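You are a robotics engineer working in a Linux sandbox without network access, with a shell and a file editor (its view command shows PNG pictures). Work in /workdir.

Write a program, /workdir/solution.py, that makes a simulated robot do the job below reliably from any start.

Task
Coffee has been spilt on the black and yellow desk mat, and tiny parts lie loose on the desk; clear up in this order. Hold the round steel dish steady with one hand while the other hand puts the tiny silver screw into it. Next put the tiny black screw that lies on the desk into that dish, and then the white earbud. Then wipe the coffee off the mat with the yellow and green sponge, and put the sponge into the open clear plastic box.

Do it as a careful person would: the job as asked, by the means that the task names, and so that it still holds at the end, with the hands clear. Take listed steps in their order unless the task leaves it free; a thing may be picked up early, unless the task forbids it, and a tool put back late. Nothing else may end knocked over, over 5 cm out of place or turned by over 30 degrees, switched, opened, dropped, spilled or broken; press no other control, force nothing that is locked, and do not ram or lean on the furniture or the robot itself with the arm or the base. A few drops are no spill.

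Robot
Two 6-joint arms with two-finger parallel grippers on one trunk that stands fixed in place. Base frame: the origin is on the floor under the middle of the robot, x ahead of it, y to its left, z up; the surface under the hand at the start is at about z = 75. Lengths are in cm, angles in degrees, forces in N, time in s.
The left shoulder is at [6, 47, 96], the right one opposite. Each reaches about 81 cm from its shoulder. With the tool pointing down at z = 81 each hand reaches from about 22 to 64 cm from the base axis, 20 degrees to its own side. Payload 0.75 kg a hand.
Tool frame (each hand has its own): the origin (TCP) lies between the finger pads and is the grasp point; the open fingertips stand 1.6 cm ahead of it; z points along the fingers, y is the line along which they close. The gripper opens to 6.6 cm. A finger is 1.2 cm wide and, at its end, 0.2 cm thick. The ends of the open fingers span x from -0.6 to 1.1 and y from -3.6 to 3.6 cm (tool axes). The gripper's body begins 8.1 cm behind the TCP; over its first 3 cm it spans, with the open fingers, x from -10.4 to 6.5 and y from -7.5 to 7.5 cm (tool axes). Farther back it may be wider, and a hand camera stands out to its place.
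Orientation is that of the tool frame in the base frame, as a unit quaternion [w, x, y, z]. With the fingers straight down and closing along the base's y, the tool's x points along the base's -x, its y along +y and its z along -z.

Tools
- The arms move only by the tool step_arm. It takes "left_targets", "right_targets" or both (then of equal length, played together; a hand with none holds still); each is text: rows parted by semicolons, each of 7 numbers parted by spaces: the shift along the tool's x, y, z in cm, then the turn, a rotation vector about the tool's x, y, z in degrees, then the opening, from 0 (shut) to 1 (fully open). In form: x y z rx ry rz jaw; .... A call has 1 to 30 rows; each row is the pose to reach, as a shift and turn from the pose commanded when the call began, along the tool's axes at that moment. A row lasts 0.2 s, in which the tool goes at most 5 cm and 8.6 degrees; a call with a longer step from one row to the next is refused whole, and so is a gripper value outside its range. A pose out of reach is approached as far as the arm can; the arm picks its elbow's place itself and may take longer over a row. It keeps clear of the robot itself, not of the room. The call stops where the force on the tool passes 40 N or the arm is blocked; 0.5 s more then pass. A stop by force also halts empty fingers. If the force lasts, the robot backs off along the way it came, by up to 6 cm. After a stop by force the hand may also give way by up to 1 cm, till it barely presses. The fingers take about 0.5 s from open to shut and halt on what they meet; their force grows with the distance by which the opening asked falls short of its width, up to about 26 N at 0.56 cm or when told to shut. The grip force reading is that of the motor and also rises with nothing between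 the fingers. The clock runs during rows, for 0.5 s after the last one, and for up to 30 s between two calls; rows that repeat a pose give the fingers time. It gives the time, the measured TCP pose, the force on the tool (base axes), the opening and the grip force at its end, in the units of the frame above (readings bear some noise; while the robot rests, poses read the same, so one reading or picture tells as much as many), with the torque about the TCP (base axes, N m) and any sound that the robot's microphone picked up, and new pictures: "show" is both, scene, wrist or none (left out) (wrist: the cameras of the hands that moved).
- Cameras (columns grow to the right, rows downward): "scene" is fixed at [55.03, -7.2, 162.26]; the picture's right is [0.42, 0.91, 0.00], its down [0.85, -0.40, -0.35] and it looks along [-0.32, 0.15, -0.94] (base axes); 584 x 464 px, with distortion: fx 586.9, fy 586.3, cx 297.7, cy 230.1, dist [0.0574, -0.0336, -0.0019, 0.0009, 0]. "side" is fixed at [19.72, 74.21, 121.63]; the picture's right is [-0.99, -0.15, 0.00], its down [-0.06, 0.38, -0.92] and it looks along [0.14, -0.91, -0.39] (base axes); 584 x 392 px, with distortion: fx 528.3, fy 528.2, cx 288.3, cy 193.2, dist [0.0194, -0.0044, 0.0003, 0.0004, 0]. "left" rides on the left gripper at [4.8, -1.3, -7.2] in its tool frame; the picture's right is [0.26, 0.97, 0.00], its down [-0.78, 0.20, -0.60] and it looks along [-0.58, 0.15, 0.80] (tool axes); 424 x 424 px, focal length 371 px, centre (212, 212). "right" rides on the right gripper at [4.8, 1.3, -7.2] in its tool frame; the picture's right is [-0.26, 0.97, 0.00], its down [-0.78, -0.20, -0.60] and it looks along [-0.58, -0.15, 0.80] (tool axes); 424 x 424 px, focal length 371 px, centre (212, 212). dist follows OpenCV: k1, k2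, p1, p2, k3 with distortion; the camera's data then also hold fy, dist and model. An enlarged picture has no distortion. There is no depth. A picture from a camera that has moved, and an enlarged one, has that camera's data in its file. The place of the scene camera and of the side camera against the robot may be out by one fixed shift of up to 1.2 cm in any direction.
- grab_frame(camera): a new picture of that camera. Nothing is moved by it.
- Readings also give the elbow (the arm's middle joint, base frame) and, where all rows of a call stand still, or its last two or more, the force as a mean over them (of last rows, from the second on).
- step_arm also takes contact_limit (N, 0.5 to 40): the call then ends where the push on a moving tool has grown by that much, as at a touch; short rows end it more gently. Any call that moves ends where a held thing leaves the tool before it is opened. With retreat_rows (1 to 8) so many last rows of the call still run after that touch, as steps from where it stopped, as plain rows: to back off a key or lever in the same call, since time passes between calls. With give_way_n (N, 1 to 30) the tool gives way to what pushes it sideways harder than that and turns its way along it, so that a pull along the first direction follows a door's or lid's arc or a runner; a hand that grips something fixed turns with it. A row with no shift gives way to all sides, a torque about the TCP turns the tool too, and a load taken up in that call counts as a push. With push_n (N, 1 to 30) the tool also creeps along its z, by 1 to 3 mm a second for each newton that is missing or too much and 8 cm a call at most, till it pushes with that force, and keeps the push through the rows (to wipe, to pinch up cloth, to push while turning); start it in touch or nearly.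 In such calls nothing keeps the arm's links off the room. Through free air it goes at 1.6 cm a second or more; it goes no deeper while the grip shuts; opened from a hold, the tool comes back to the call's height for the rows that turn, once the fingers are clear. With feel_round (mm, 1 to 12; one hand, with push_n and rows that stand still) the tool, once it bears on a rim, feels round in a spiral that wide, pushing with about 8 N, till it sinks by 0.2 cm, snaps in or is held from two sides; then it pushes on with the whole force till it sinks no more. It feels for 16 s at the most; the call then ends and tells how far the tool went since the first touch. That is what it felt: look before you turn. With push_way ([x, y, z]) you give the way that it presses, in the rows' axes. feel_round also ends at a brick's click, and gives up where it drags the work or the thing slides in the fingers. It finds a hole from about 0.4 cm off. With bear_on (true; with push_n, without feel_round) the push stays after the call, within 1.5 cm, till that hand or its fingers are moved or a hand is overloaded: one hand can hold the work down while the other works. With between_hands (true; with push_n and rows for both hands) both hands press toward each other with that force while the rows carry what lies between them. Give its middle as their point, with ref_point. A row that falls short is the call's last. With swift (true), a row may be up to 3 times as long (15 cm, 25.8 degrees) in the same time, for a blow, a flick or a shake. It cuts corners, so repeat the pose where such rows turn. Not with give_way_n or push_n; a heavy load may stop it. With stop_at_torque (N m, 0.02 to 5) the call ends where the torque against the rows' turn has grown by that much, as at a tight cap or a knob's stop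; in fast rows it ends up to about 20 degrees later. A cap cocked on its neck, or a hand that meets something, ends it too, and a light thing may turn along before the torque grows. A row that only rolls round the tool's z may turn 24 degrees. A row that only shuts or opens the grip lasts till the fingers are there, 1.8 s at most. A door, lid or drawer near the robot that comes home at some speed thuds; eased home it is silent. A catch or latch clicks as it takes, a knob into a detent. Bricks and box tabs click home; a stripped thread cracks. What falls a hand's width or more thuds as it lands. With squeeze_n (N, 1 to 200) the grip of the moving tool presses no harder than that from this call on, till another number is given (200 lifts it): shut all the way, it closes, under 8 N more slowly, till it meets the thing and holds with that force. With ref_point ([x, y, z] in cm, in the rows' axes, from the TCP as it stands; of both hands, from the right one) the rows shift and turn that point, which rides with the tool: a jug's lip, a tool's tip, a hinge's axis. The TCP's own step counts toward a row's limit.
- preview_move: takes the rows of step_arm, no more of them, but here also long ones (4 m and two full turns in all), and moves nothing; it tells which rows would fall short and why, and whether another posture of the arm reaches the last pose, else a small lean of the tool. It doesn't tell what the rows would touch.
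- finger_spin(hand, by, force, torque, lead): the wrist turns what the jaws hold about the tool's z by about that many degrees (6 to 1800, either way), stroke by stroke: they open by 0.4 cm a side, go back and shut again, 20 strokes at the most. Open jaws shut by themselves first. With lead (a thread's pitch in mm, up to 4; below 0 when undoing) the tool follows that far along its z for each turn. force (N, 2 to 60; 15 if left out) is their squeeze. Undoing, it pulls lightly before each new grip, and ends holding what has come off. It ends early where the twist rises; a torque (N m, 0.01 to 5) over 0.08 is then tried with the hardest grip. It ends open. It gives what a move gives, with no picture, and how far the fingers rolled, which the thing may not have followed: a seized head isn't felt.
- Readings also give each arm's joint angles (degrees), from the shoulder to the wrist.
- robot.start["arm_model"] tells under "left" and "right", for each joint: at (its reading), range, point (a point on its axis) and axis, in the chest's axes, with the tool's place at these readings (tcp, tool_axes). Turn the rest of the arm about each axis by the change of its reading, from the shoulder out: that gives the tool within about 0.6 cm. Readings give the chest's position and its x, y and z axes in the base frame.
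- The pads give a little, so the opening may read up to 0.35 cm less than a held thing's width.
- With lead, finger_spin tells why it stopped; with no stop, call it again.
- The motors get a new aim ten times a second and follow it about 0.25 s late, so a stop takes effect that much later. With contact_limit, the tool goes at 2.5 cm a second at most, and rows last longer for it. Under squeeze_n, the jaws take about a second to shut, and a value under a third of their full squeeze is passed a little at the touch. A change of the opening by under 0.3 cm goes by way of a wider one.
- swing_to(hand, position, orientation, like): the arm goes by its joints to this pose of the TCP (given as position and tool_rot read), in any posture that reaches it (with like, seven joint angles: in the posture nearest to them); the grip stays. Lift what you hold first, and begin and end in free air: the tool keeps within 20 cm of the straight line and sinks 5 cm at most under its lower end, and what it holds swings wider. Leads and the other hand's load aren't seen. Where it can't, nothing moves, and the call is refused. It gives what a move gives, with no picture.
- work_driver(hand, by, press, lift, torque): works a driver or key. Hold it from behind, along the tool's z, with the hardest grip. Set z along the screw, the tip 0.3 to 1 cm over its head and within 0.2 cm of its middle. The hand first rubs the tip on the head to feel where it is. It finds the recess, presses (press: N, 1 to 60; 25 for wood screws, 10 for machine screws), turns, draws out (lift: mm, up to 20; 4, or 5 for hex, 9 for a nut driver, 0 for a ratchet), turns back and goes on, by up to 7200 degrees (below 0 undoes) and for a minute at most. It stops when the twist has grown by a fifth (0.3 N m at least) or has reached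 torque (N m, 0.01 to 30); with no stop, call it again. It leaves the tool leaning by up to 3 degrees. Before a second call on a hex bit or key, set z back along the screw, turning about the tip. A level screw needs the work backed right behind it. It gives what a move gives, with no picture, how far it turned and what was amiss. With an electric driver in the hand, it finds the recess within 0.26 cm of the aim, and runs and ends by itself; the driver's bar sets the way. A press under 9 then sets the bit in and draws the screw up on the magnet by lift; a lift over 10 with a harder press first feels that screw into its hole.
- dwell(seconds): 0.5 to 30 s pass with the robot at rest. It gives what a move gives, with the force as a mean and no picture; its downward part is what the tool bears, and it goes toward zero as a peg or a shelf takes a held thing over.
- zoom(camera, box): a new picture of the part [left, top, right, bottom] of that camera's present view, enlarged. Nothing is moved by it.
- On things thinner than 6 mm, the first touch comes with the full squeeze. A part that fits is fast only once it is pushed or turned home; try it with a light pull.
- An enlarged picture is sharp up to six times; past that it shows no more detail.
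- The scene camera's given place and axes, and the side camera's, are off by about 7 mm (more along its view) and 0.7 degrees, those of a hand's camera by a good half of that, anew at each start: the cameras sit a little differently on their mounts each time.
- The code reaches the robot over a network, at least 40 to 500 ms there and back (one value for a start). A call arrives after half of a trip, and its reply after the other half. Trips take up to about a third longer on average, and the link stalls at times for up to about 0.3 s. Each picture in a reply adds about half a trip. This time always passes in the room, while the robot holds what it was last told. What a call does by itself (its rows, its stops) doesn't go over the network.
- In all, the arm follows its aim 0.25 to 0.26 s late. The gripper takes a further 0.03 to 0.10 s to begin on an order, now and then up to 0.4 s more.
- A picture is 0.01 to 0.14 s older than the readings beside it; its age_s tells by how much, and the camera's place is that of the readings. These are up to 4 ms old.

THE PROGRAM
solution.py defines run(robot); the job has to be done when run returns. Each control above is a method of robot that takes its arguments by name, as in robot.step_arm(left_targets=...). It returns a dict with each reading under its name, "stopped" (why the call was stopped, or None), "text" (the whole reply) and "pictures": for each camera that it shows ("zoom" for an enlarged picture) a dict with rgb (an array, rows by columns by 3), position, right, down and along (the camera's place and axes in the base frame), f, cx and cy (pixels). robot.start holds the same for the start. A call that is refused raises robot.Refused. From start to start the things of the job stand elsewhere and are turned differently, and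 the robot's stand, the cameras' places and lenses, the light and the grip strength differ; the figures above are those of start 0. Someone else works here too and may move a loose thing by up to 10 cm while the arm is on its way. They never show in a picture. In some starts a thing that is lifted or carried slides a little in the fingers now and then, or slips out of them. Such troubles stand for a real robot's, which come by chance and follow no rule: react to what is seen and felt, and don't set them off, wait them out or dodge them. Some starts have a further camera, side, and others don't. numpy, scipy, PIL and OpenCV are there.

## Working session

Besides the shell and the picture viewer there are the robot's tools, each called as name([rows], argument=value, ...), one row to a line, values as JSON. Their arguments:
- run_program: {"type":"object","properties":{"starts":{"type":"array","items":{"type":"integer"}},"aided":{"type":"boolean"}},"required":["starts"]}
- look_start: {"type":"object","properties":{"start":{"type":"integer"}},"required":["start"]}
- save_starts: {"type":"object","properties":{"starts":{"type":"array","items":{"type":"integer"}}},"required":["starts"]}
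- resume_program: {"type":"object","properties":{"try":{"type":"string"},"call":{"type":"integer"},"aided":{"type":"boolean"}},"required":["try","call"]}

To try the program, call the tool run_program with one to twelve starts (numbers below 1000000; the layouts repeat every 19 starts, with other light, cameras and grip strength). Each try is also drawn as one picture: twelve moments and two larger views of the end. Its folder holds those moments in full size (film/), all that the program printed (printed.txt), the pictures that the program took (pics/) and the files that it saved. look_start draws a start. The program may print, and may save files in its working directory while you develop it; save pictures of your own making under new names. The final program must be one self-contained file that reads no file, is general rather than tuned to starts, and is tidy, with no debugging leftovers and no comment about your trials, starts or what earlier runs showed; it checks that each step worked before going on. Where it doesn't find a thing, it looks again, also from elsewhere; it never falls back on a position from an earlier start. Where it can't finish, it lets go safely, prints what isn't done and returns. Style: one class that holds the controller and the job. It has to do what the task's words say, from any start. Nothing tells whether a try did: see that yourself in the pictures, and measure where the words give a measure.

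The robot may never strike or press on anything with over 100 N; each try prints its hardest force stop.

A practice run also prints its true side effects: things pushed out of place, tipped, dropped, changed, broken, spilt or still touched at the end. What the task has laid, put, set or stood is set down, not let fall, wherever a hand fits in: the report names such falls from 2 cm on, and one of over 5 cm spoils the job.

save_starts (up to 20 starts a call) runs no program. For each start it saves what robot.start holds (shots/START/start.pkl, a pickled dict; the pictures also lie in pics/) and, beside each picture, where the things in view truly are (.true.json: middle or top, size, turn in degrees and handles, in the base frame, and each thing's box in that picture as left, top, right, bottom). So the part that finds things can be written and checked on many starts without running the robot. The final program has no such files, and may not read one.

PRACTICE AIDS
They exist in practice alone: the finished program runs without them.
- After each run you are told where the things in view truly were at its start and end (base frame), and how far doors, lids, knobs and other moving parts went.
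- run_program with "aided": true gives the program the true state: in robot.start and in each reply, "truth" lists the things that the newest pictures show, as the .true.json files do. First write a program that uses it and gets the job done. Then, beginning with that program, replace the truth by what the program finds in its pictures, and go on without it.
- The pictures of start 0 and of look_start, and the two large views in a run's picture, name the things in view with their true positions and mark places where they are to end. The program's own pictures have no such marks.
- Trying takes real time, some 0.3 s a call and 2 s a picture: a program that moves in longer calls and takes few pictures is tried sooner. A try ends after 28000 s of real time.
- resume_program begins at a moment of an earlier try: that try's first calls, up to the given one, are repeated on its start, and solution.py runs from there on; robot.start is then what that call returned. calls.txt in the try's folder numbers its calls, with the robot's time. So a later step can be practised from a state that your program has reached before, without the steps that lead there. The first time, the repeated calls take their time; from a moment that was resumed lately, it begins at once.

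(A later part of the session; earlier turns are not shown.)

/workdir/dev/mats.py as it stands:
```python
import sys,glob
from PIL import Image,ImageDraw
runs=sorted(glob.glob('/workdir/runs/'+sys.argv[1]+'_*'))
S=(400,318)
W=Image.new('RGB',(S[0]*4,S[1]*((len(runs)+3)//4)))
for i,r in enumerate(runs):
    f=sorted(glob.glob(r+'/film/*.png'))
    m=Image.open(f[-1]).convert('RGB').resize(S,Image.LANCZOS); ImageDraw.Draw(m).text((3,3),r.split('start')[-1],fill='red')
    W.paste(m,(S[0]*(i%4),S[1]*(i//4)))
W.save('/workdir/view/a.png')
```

run_program(starts=[976231,195096,174712,69809,903736,136244,435632,762309,267060])

```text
start 976231: the program ran to its end; ended at 511 s after 236 calls; force stops 0; side effects: none; picture: runs/051_start976231/film.png
truly, at the start (base frame, cm): steel parts dish middle [41.0, -4.0, 77.1], turned -90.0 degrees; case screw middle [37.3, 7.3, 75.3], turned -98.0 degrees; parts dish top [41.0, -4.0, 76.4], turned -90.0 degrees; case screw middle [40.5, 5.6, 75.3], turned -9.0 degrees; earbud middle [41.3, -19.5, 76.1], turned 106.0 degrees; sponge middle [36.5, 13.1, 76.6]; screw tub top [50.0, 11.0, 75.4], turned -90.0 degrees; parts box middle [50.0, 11.0, 78.0], turned -90.0 degrees; soldering iron middle [62.2, -7.8, 78.8], turned -90.0 degrees; iron stand middle [62.2, -8.2, 77.3], turned -90.0 degrees; circuit board middle [60.6, -23.2, 76.0], turned -86.0 degrees; video adapter cover middle [34.3, 42.9, 77.6], turned -37.0 degrees; soldering station switch middle [68.7, 4.6, 82.0], turned to -0.0 degrees (shut 0.0, open 44.0); circuit board middle [60.6, -32.2, 76.0], turned -114.0 degrees; temperature dial middle [68.8, 6.6, 78.1], turned to 0.0 degrees (shut 0.0, open 270.0); circuit board middle [68.4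, -24.6, 76.0], turned -59.0 degrees
truly, at the end (base frame, cm): steel parts dish middle [41.0, -4.2, 77.1], turned -90.0 degrees; case screw middle [41.4, -4.4, 76.7], turned -34.0 degrees; parts dish top [41.0, -4.2, 76.4], turned -90.0 degrees; case screw middle [38.9, -4.2, 76.7], turned -16.0 degrees; earbud middle [40.8, -6.9, 77.5], turned 106.0 degrees; sponge middle [50.0, 10.6, 77.0]; screw tub top [50.0, 11.0, 75.4], turned -90.0 degrees; video adapter cover middle [34.3, 42.9, 77.6], turned -37.0 degrees; opened home computer middle [45.3, 51.0, 78.9], turned -37.0 degrees; desk mat middle [49.9, 65.0, 75.1], turned -90.0 degrees; memory chip middle [57.9, -48.9, 75.3], turned -102.0 degrees; memory chip middle [58.4, -43.8, 75.3], turned -66.0 degrees; solder wick middle [59.5, -38.5, 75.4], turned -115.0 degrees; memory chip middle [62.2, -46.2, 75.3], turned -128.0 degrees
truly, parts that move: soldering station switch turns from 0 (shut) to 44 (open) degrees: -0 at the start, -0 to -0 on the way, -0 at the end; temperature dial turns from 0 (shut) to 270 (open) degrees: 0 at the start, 0 to 0 on the way, 0 at the end; right key slides from 0 (shut) to 4 (open) mm: -0 at the start, -0 to -0 on the way, -0 at the end; down key slides from 0 (shut) to 4 (open) mm: -0 at the start, -0 to -0 on the way, -0 at the end; left key slides from 0 (shut) to 4 (open) mm: -0 at the start, -0 to -0 on the way, -0 at the end; end key slides from 0 (shut) to 4 (open) mm: -0 at the start, -0 to -0 on the way, -0 at the end; second ctrl key slides from 0 (shut) to 4 (open) mm: -0 at the start, -0 to -0 on the way, -0 at the end; computer select key slides from 0 (shut) to 4 (open) mm: -0 at the start, -0 to -0 on the way, -0 at the end
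Setback: the fingers missed the black screw
The desk is cleared.

start 195096: the program ran to its end; ended at 451 s after 168 calls; force stops 0; side effects: none; picture: runs/051_start195096/film.png
truly, at the start (base frame, cm): steel parts dish middle [41.0, -4.0, 77.1], turned -90.0 degrees; case screw middle [31.3, -4.7, 75.3], turned -169.0 degrees; parts dish top [41.0, -4.0, 76.4], turned -90.0 degrees; case screw middle [32.7, 6.2, 75.3], turned -137.0 degrees; earbud middle [53.4, -20.6, 76.1], turned -121.0 degrees; sponge middle [38.1, 13.4, 76.6]; screw tub top [50.0, 11.0, 75.4], turned -90.0 degrees; parts box middle [50.0, 11.0, 78.0], turned -90.0 degrees; soldering iron middle [62.2, -7.8, 78.8], turned -90.0 degrees
truly, at the end (base frame, cm): steel parts dish middle [41.3, -3.8, 77.1], turned -93.0 degrees; case screw middle [40.9, -4.7, 76.7], turned -102.0 degrees; parts dish top [41.3, -3.8, 76.4], turned -93.0 degrees; case screw middle [42.2, -6.4, 76.7], turned -141.0 degrees; earbud middle [39.1, -5.6, 77.5], turned -92.0 degrees; sponge middle [49.8, 10.2, 77.0]; screw tub top [49.9, 11.0, 75.4], turned -90.0 degrees; desk mat middle [49.9, 65.0, 75.1], turned -90.0 degrees; memory chip middle [57.9, -48.9, 75.3], turned -102.0 degrees; memory chip middle [58.4, -43.8, 75.3], turned -66.0 degrees; solder wick middle [59.5, -38.5, 75.4], turned -115.0 degrees; memory chip middle [62.2, -46.2, 75.3], turned -128.0 degrees
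truly, parts that move: soldering station switch turns from 0 (shut) to 44 (open) degrees: -0 at the start, -0 to -0 on the way, -0 at the end; right key slides from 0 (shut) to 4 (open) mm: -0 at the start, -0 to -0 on the way, -0 at the end; temperature dial turns from 0 (shut) to 270 (open) degrees: 0 at the start, 0 to 0 on the way, 0 at the end; down key slides from 0 (shut) to 4 (open) mm: -0 at the start, -0 to -0 on the way, -0 at the end; left key slides from 0 (shut) to 4 (open) mm: -0 at the start, -0 to -0 on the way, -0 at the end; fume fan switch turns from 0 (shut) to 44 (open) degrees: -0 at the start, -0 to -0 on the way, -0 at the end; fan rotor turns from 0 (shut) to 360 (open) degrees: 0 at the start, 0 to 0 on the way, 0 at the end
The desk is cleared.

start 174712: the program ran to its end; ended at 759 s after 317 calls; force stops 0; side effects: none; picture: runs/051_start174712/film.png
truly, at the start (base frame, cm): steel parts dish middle [43.9, -9.6, 77.1], turned -146.0 degrees; case screw middle [38.4, 7.6, 75.3], turned -45.0 degrees; parts dish top [43.9, -9.6, 76.4], turned -146.0 degrees; case screw middle [34.7, 5.3, 75.3], turned 81.0 degrees; earbud middle [34.9, -25.6, 76.1], turned -151.0 degrees; sponge middle [35.1, 14.2, 76.6]; screw tub top [50.0, 11.0, 75.4], turned -90.0 degrees; parts box middle [50.0, 11.0, 78.0], turned -90.0 degrees; video adapter cover middle [34.3, 42.9, 77.6], turned -37.0 degrees
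truly, at the end (base frame, cm): steel parts dish middle [45.7, -18.4, 77.1], turned -154.0 degrees; case screw middle [45.9, -18.6, 76.7], turned -9.0 degrees; parts dish top [45.7, -18.4, 76.4], turned -154.0 degrees; case screw middle [47.8, -20.1, 76.7], turned 49.0 degrees; earbud middle [43.8, -20.1, 77.5], turned -93.0 degrees; sponge middle [50.1, 10.3, 77.0]; screw tub top [50.0, 11.0, 75.4], turned -90.0 degrees; video adapter cover middle [34.3, 42.9, 77.6], turned -37.0 degrees; opened home computer middle [45.3, 51.0, 78.9], turned -37.0 degrees; desk mat middle [49.9, 65.0, 75.1], turned -90.0 degrees; memory chip middle [57.9, -48.9, 75.3], turned -102.0 degrees; memory chip middle [58.4, -43.8, 75.3], turned -66.0 degrees; solder wick middle [59.5, -38.5, 75.4], turned -115.0 degrees; memory chip middle [62.2, -46.2, 75.3], turned -128.0 degrees
truly, parts that move: soldering station switch turns from 0 (shut) to 44 (open) degrees: -0 at the start, -0 to -0 on the way, -0 at the end; right key slides from 0 (shut) to 4 (open) mm: -0 at the start, -0 to -0 on the way, -0 at the end; temperature dial turns from 0 (shut) to 270 (open) degrees: 0 at the start, 0 to 0 on the way, 0 at the end; down key slides from 0 (shut) to 4 (open) mm: -0 at the start, -0 to -0 on the way, -0 at the end; left key slides from 0 (shut) to 4 (open) mm: -0 at the start, -0 to -0 on the way, -0 at the end; end key slides from 0 (shut) to 4 (open) mm: -0 at the start, -0 to -0 on the way, -0 at the end; fan rotor turns from 0 (shut) to 360 (open) degrees: 0 at the start, 0 to 0 on the way, 0 at the end
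Setback: the fingers missed the rim of the dish
Setback: the dish had to be slid within reach
The desk is cleared.

start 69809: the program ran to its end; ended at 543 s after 229 calls; force stops 0; side effects: none; picture: runs/051_start69809/film.png
truly, at the start (base frame, cm): steel parts dish middle [41.0, 1.0, 77.1], turned -90.0 degrees; case screw middle [35.0, 10.5, 75.3], turned 150.0 degrees; parts dish top [41.0, 1.0, 76.4], turned -90.0 degrees; case screw middle [41.8, 12.3, 75.3], turned -38.0 degrees; earbud middle [37.8, -12.5, 76.1], turned 61.0 degrees; sponge middle [36.6, 18.9, 76.6]; screw tub top [50.0, 16.0, 75.4], turned -90.0 degrees; video adapter cover middle [34.3, 47.9, 77.6], turned -37.0 degrees; parts box middle [50.0, 16.0, 78.0], turned -90.0 degrees; soldering iron middle [62.2, -2.8, 78.8], turned -90.0 degrees
truly, at the end (base frame, cm): steel parts dish middle [48.3, -2.6, 77.1], turned -95.0 degrees; case screw middle [47.6, -2.6, 76.7], turned 148.0 degrees; parts dish top [48.3, -2.6, 76.4], turned -95.0 degrees; case screw middle [46.8, -1.5, 76.7], turned -33.0 degrees; earbud middle [46.6, -4.5, 77.5], turned 91.0 degrees; sponge middle [50.0, 15.3, 77.0]; screw tub top [50.0, 16.0, 75.4], turned -90.0 degrees; video adapter cover middle [34.3, 47.9, 77.6], turned -37.0 degrees; opened home computer middle [45.3, 56.0, 78.9], turned -37.0 degrees; memory chip middle [57.9, -43.9, 75.3], turned -102.0 degrees; memory chip middle [58.4, -38.8, 75.3], turned -66.0 degrees; desk mat middle [49.9, 70.0, 75.1], turned -90.0 degrees; memory chip middle [62.2, -41.2, 75.3], turned -128.0 degrees; solder wick middle [59.4, -33.6, 75.4], turned -115.0 degrees
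truly, parts that move: soldering station switch turns from 0 (shut) to 44 (open) degrees: -0 at the start, -0 to -0 on the way, -0 at the end; temperature dial turns from 0 (shut) to 270 (open) degrees: 0 at the start, 0 to 0 on the way, 0 at the end; right key slides from 0 (shut) to 4 (open) mm: -0 at the start, -0 to -0 on the way, -0 at the end; down key slides from 0 (shut) to 4 (open) mm: -0 at the start, -0 to -0 on the way, -0 at the end; left key slides from 0 (shut) to 4 (open) mm: -0 at the start, -0 to -0 on the way, -0 at the end
Setback: the dish has been moved
The desk is cleared.

start 903736: the program ran to its end; ended at 379 s after 167 calls; force stops 0; side effects: none; picture: runs/051_start903736/film.png
truly, at the start (base frame, cm): steel parts dish middle [45.0, -12.1, 77.1], turned -92.0 degrees; case screw middle [41.7, -1.4, 75.3], turned 115.0 degrees; parts dish top [45.0, -12.1, 76.4], turned -92.0 degrees; case screw middle [44.4, 8.4, 75.3], turned -78.0 degrees; earbud middle [38.0, -25.0, 76.1], turned -45.0 degrees; sponge middle [43.8, 15.7, 76.6]; screw tub top [55.0, 11.0, 75.4], turned -90.0 degrees; parts box middle [55.0, 11.0, 78.0], turned -90.0 degrees; soldering iron middle [67.2, -7.8, 78.8], turned -90.0 degrees; circuit board middle [65.6, -23.2, 76.0], turned -86.0 degrees; iron stand middle [67.2, -8.2, 77.3], turned -90.0 degrees
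truly, at the end (base frame, cm): steel parts dish middle [45.1, -12.2, 77.1], turned -93.0 degrees; case screw middle [44.6, -11.8, 76.7], turned 146.0 degrees; parts dish top [45.1, -12.2, 76.4], turned -93.0 degrees; case screw middle [43.2, -12.4, 76.7], turned -42.0 degrees; earbud middle [46.7, -10.2, 77.5], turned -86.0 degrees; sponge middle [55.1, 10.5, 77.0]; screw tub top [55.0, 11.0, 75.4], turned -90.0 degrees; video adapter cover middle [39.3, 42.9, 77.6], turned -37.0 degrees; opened home computer middle [50.3, 51.0, 78.9], turned -37.0 degrees; desk mat middle [54.9, 65.0, 75.1], turned -90.0 degrees; memory chip middle [62.9, -48.9, 75.3], turned -102.0 degrees; memory chip middle [63.4, -43.8, 75.3], turned -66.0 degrees
truly, parts that move: soldering station switch turns from 0 (shut) to 44 (open) degrees: -0 at the start, -0 to -0 on the way, -0 at the end; temperature dial turns from 0 (shut) to 270 (open) degrees: 0 at the start, 0 to 0 on the way, 0 at the end; right key slides from 0 (shut) to 4 (open) mm: -0 at the start, -0 to -0 on the way, -0 at the end; down key slides from 0 (shut) to 4 (open) mm: -0 at the start, -0 to -0 on the way, -0 at the end; left key slides from 0 (shut) to 4 (open) mm: -0 at the start, -0 to -0 on the way, -0 at the end
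The desk is cleared.

start 136244: the program ran to its end; ended at 412 s after 171 calls; force stops 0; side effects: none; picture: runs/051_start136244/film.png
truly, at the start (base frame, cm): steel parts dish middle [40.8, -10.4, 77.1], turned 0.0 degrees; case screw middle [31.2, -5.4, 75.3], turned -18.0 degrees; parts dish top [40.8, -10.4, 76.4], turned 0.0 degrees; case screw middle [40.0, 7.1, 75.3], turned 171.0 degrees; earbud middle [47.0, -25.3, 76.1], turned -74.0 degrees; sponge middle [36.0, 13.6, 76.6]; screw tub top [50.0, 11.0, 75.4], turned -90.0 degrees; parts box middle [50.0, 11.0, 78.0], turned -90.0 degrees; video adapter cover middle [34.3, 42.9, 77.6], turned -37.0 degrees; soldering iron middle [62.2, -7.8, 78.8], turned -90.0 degrees; iron stand middle [62.2, -8.3, 77.3], turned -90.0 degrees; circuit board middle [60.6, -23.2, 76.0], turned -86.0 degrees; soldering station switch middle [68.7, 4.6, 82.0], turned to -0.0 degrees (shut 0.0, open 44.0); temperature dial middle [68.8, 6.6, 78.1], turned to 0.0 degrees (shut 0.0, open 270.0); opened home computer middle [45.3, 51.0, 78.9], turned -37.0 degrees; iron cord middle [69.7, 15.1, 75.5]
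truly, at the end (base frame, cm): steel parts dish middle [40.6, -10.8, 77.1], turned 3.0 degrees; case screw middle [41.4, -10.3, 76.7], turned -9.0 degrees; parts dish top [40.6, -10.8, 76.4], turned 3.0 degrees; case screw middle [38.4, -8.1, 76.7], turned 137.0 degrees; earbud middle [38.4, -13.1, 77.5], turned -73.0 degrees; sponge middle [49.9, 10.7, 77.0]; screw tub top [50.0, 11.0, 75.4], turned -90.0 degrees; video adapter cover middle [34.3, 42.9, 77.6], turned -37.0 degrees; opened home computer middle [45.3, 51.0, 78.9], turned -37.0 degrees; desk mat middle [49.9, 65.0, 75.1], turned -90.0 degrees; memory chip middle [57.9, -48.9, 75.3], turned -102.0 degrees; memory chip middle [58.4, -43.8, 75.3], turned -66.0 degrees; solder wick middle [59.4, -38.6, 75.4], turned -115.0 degrees; memory chip middle [62.2, -46.2, 75.3], turned -128.0 degrees
truly, parts that move: soldering station switch turns from 0 (shut) to 44 (open) degrees: -0 at the start, -0 to -0 on the way, -0 at the end; temperature dial turns from 0 (shut) to 270 (open) degrees: 0 at the start, 0 to 0 on the way, 0 at the end; right key slides from 0 (shut) to 4 (open) mm: -0 at the start, -0 to -0 on the way, -0 at the end; down key slides from 0 (shut) to 4 (open) mm: -0 at the start, -0 to -0 on the way, -0 at the end; left key slides from 0 (shut) to 4 (open) mm: -0 at the start, -0 to -0 on the way, -0 at the end
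The desk is cleared.

start 435632: the program ran to its end; ended at 388 s after 166 calls; force stops 0; side effects: none; picture: runs/051_start435632/film.png
truly, at the start (base frame, cm): steel parts dish middle [35.8, -5.2, 77.1], turned -88.0 degrees; case screw middle [32.3, 5.0, 75.3], turned -10.0 degrees; parts dish top [35.8, -5.2, 76.4], turned -88.0 degrees; case screw middle [45.9, 0.1, 75.3], turned -25.0 degrees; earbud middle [48.0, -6.5, 76.1], turned -28.0 degrees; sponge middle [37.9, 14.1, 76.6]; screw tub top [50.0, 11.0, 75.4], turned -90.0 degrees; opened home computer middle [45.3, 51.0, 78.9], turned -37.0 degrees; video adapter cover middle [34.3, 42.9, 77.6], turned -37.0 degrees; parts box middle [50.0, 11.0, 78.0], turned -90.0 degrees; soldering iron middle [62.2, -7.8, 78.8], turned -90.0 degrees; iron stand middle [62.2, -8.2, 77.3], turned -90.0 degrees; right key middle [73.6, 32.5, 77.6], slid to -0.0 (shut 0.0, open 0.4); down key middle [73.8, 34.4, 77.6], slid to -0.0 (shut 0.0, open 0.4); left key middle [73.9, 36.3, 77.6], slid to -0.0 (shut 0.0, open 0.4); second ctrl key middle [74.0, 38.6, 77.6], slid to -0.0 (shut 0.0, open 0.4)
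truly, at the end (base frame, cm): steel parts dish middle [35.2, -5.1, 77.1], turned -81.0 degrees; case screw middle [35.9, -5.5, 76.7], turned -36.0 degrees; parts dish top [35.2, -5.1, 76.4], turned -81.0 degrees; case screw middle [37.6, -7.1, 76.7], turned 23.0 degrees; earbud middle [32.8, -7.1, 77.5], turned -58.0 degrees; sponge middle [49.9, 10.3, 77.0]; screw tub top [50.0, 11.0, 75.4], turned -90.0 degrees; video adapter cover middle [34.3, 42.9, 77.6], turned -37.0 degrees; opened home computer middle [45.3, 51.0, 78.9], turned -37.0 degrees; desk mat middle [49.9, 65.0, 75.1], turned -90.0 degrees; memory chip middle [57.9, -48.9, 75.3], turned -102.0 degrees; memory chip middle [58.4, -43.8, 75.3], turned -66.0 degrees; solder wick middle [59.5, -38.5, 75.4], turned -115.0 degrees; memory chip middle [62.2, -46.2, 75.3], turned -128.0 degrees
truly, parts that move: right key slides from 0 (shut) to 4 (open) mm: -0 at the start, -0 to -0 on the way, -0 at the end; down key slides from 0 (shut) to 4 (open) mm: -0 at the start, -0 to -0 on the way, -0 at the end; left key slides from 0 (shut) to 4 (open) mm: -0 at the start, -0 to -0 on the way, -0 at the end; second ctrl key slides from 0 (shut) to 4 (open) mm: -0 at the start, -0 to -0 on the way, -0 at the end; soldering station switch turns from 0 (shut) to 44 (open) degrees: -0 at the start, -0 to -0 on the way, -0 at the end; temperature dial turns from 0 (shut) to 270 (open) degrees: 0 at the start, 0 to 0 on the way, 0 at the end; fan rotor turns from 0 (shut) to 360 (open) degrees: 0 at the start, 0 to 0 on the way, 0 at the end
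The desk is cleared.

start 762309: the program ran to its end; ended at 423 s after 166 calls; force stops 0; side effects: none; picture: runs/051_start762309/film.png
truly, at the start (base frame, cm): steel parts dish middle [41.0, -4.0, 77.1], turned -90.0 degrees; case screw middle [35.2, 6.9, 75.3], turned -30.0 degrees; parts dish top [41.0, -4.0, 76.4], turned -90.0 degrees; case screw middle [42.9, 8.7, 75.3], turned 175.0 degrees; earbud middle [43.2, -19.1, 76.1], turned -99.0 degrees; sponge middle [36.2, 13.1, 76.6]; screw tub top [50.0, 11.0, 75.4], turned -90.0 degrees; soldering iron middle [62.2, -7.8, 78.8], turned -90.0 degrees; parts box middle [50.0, 11.0, 78.0], turned -90.0 degrees; circuit board middle [60.6, -23.2, 76.0], turned -86.0 degrees; iron stand middle [62.2, -8.3, 77.3], turned -90.0 degrees; circuit board middle [60.6, -32.2, 76.0], turned -114.0 degrees; video adapter cover middle [34.3, 42.9, 77.6], turned -37.0 degrees; soldering station switch middle [68.7, 4.6, 82.0], turned to -0.0 degrees (shut 0.0, open 44.0); circuit board middle [68.4, -24.6, 76.0], turned -59.0 degrees; solder wick middle [59.4, -38.6, 75.4], turned -115.0 degrees
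truly, at the end (base frame, cm): steel parts dish middle [41.3, -3.8, 77.1], turned -94.0 degrees; case screw middle [41.0, -4.5, 76.7], turned -85.0 degrees; parts dish top [41.3, -3.8, 76.4], turned -94.0 degrees; case screw middle [38.4, -1.7, 76.7], turned 142.0 degrees; earbud middle [38.8, -5.9, 77.5], turned -99.0 degrees; sponge middle [49.9, 10.2, 77.0]; screw tub top [50.0, 11.0, 75.4], turned -90.0 degrees; video adapter cover middle [34.3, 42.9, 77.6], turned -37.0 degrees; opened home computer middle [45.3, 51.0, 78.9], turned -37.0 degrees; desk mat middle [49.9, 65.0, 75.1], turned -90.0 degrees; memory chip middle [57.9, -48.9, 75.3], turned -102.0 degrees; memory chip middle [58.4, -43.8, 75.3], turned -66.0 degrees; solder wick middle [59.4, -38.6, 75.4], turned -115.0 degrees; memory chip middle [62.2, -46.2, 75.3], turned -128.0 degrees; circuit board middle [60.6, -32.2, 76.0], turned -114.0 degrees
truly, parts that move: soldering station switch turns from 0 (shut) to 44 (open) degrees: -0 at the start, -0 to -0 on the way, -0 at the end; right key slides from 0 (shut) to 4 (open) mm: -0 at the start, -0 to -0 on the way, -0 at the end; temperature dial turns from 0 (shut) to 270 (open) degrees: 0 at the start, 0 to 0 on the way, 0 at the end; down key slides from 0 (shut) to 4 (open) mm: -0 at the start, -0 to -0 on the way, -0 at the end; left key slides from 0 (shut) to 4 (open) mm: -0 at the start, -0 to -0 on the way, -0 at the end
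The desk is cleared.

start 267060: the program ran to its end; ended at 426 s after 169 calls; force stops 0; side effects: none; picture: runs/051_start267060/film.png
truly, at the start (base frame, cm): steel parts dish middle [46.0, 1.0, 77.1], turned -90.0 degrees; case screw middle [41.7, 11.7, 75.3], turned -173.0 degrees; parts dish top [46.0, 1.0, 76.4], turned -90.0 degrees; case screw middle [44.6, 11.1, 75.3], turned 164.0 degrees; earbud middle [45.6, -24.4, 76.1], turned -27.0 degrees; sponge middle [41.9, 18.4, 76.6]; screw tub top [55.0, 16.0, 75.4], turned -90.0 degrees; parts box middle [55.0, 16.0, 78.0], turned -90.0 degrees; soldering iron middle [67.2, -2.8, 78.8], turned -90.0 degrees; video adapter cover middle [39.3, 47.9, 77.6], turned -37.0 degrees; iron stand middle [67.2, -3.2, 77.3], turned -90.0 degrees; circuit board middle [65.6, -18.2, 76.0], turned -86.0 degrees; circuit board middle [65.6, -27.2, 76.0], turned -114.0 degrees; opened home computer middle [50.3, 56.0, 78.9], turned -37.0 degrees; soldering station switch middle [73.7, 9.6, 82.0], turned to -0.0 degrees (shut 0.0, open 44.0)
truly, at the end (base frame, cm): steel parts dish middle [46.0, 0.9, 77.1], turned -91.0 degrees; case screw middle [45.7, 1.1, 76.7], turned 155.0 degrees; parts dish top [46.0, 0.9, 76.4], turned -91.0 degrees; case screw middle [45.8, 3.8, 76.7], turned 138.0 degrees; earbud middle [46.4, -1.3, 77.5], turned -26.0 degrees; sponge middle [54.9, 15.4, 77.0]; screw tub top [55.0, 16.0, 75.4], turned -90.0 degrees; video adapter cover middle [39.3, 47.9, 77.6], turned -37.0 degrees; opened home computer middle [50.3, 56.0, 78.9], turned -37.0 degrees; memory chip middle [62.9, -43.9, 75.3], turned -102.0 degrees; desk mat middle [54.9, 70.0, 75.1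], turned -90.0 degrees
truly, parts that move: soldering station switch turns from 0 (shut) to 44 (open) degrees: -0 at the start, -0 to -0 on the way, -0 at the end; temperature dial turns from 0 (shut) to 270 (open) degrees: 0 at the start, 0 to 0 on the way, 0 at the end; right key slides from 0 (shut) to 4 (open) mm: -0 at the start, -0 to -0 on the way, -0 at the end
The desk is cleared.
```

```bash
cd /workdir/dev; python3 mats.py 051
```

```text
(no output)
```

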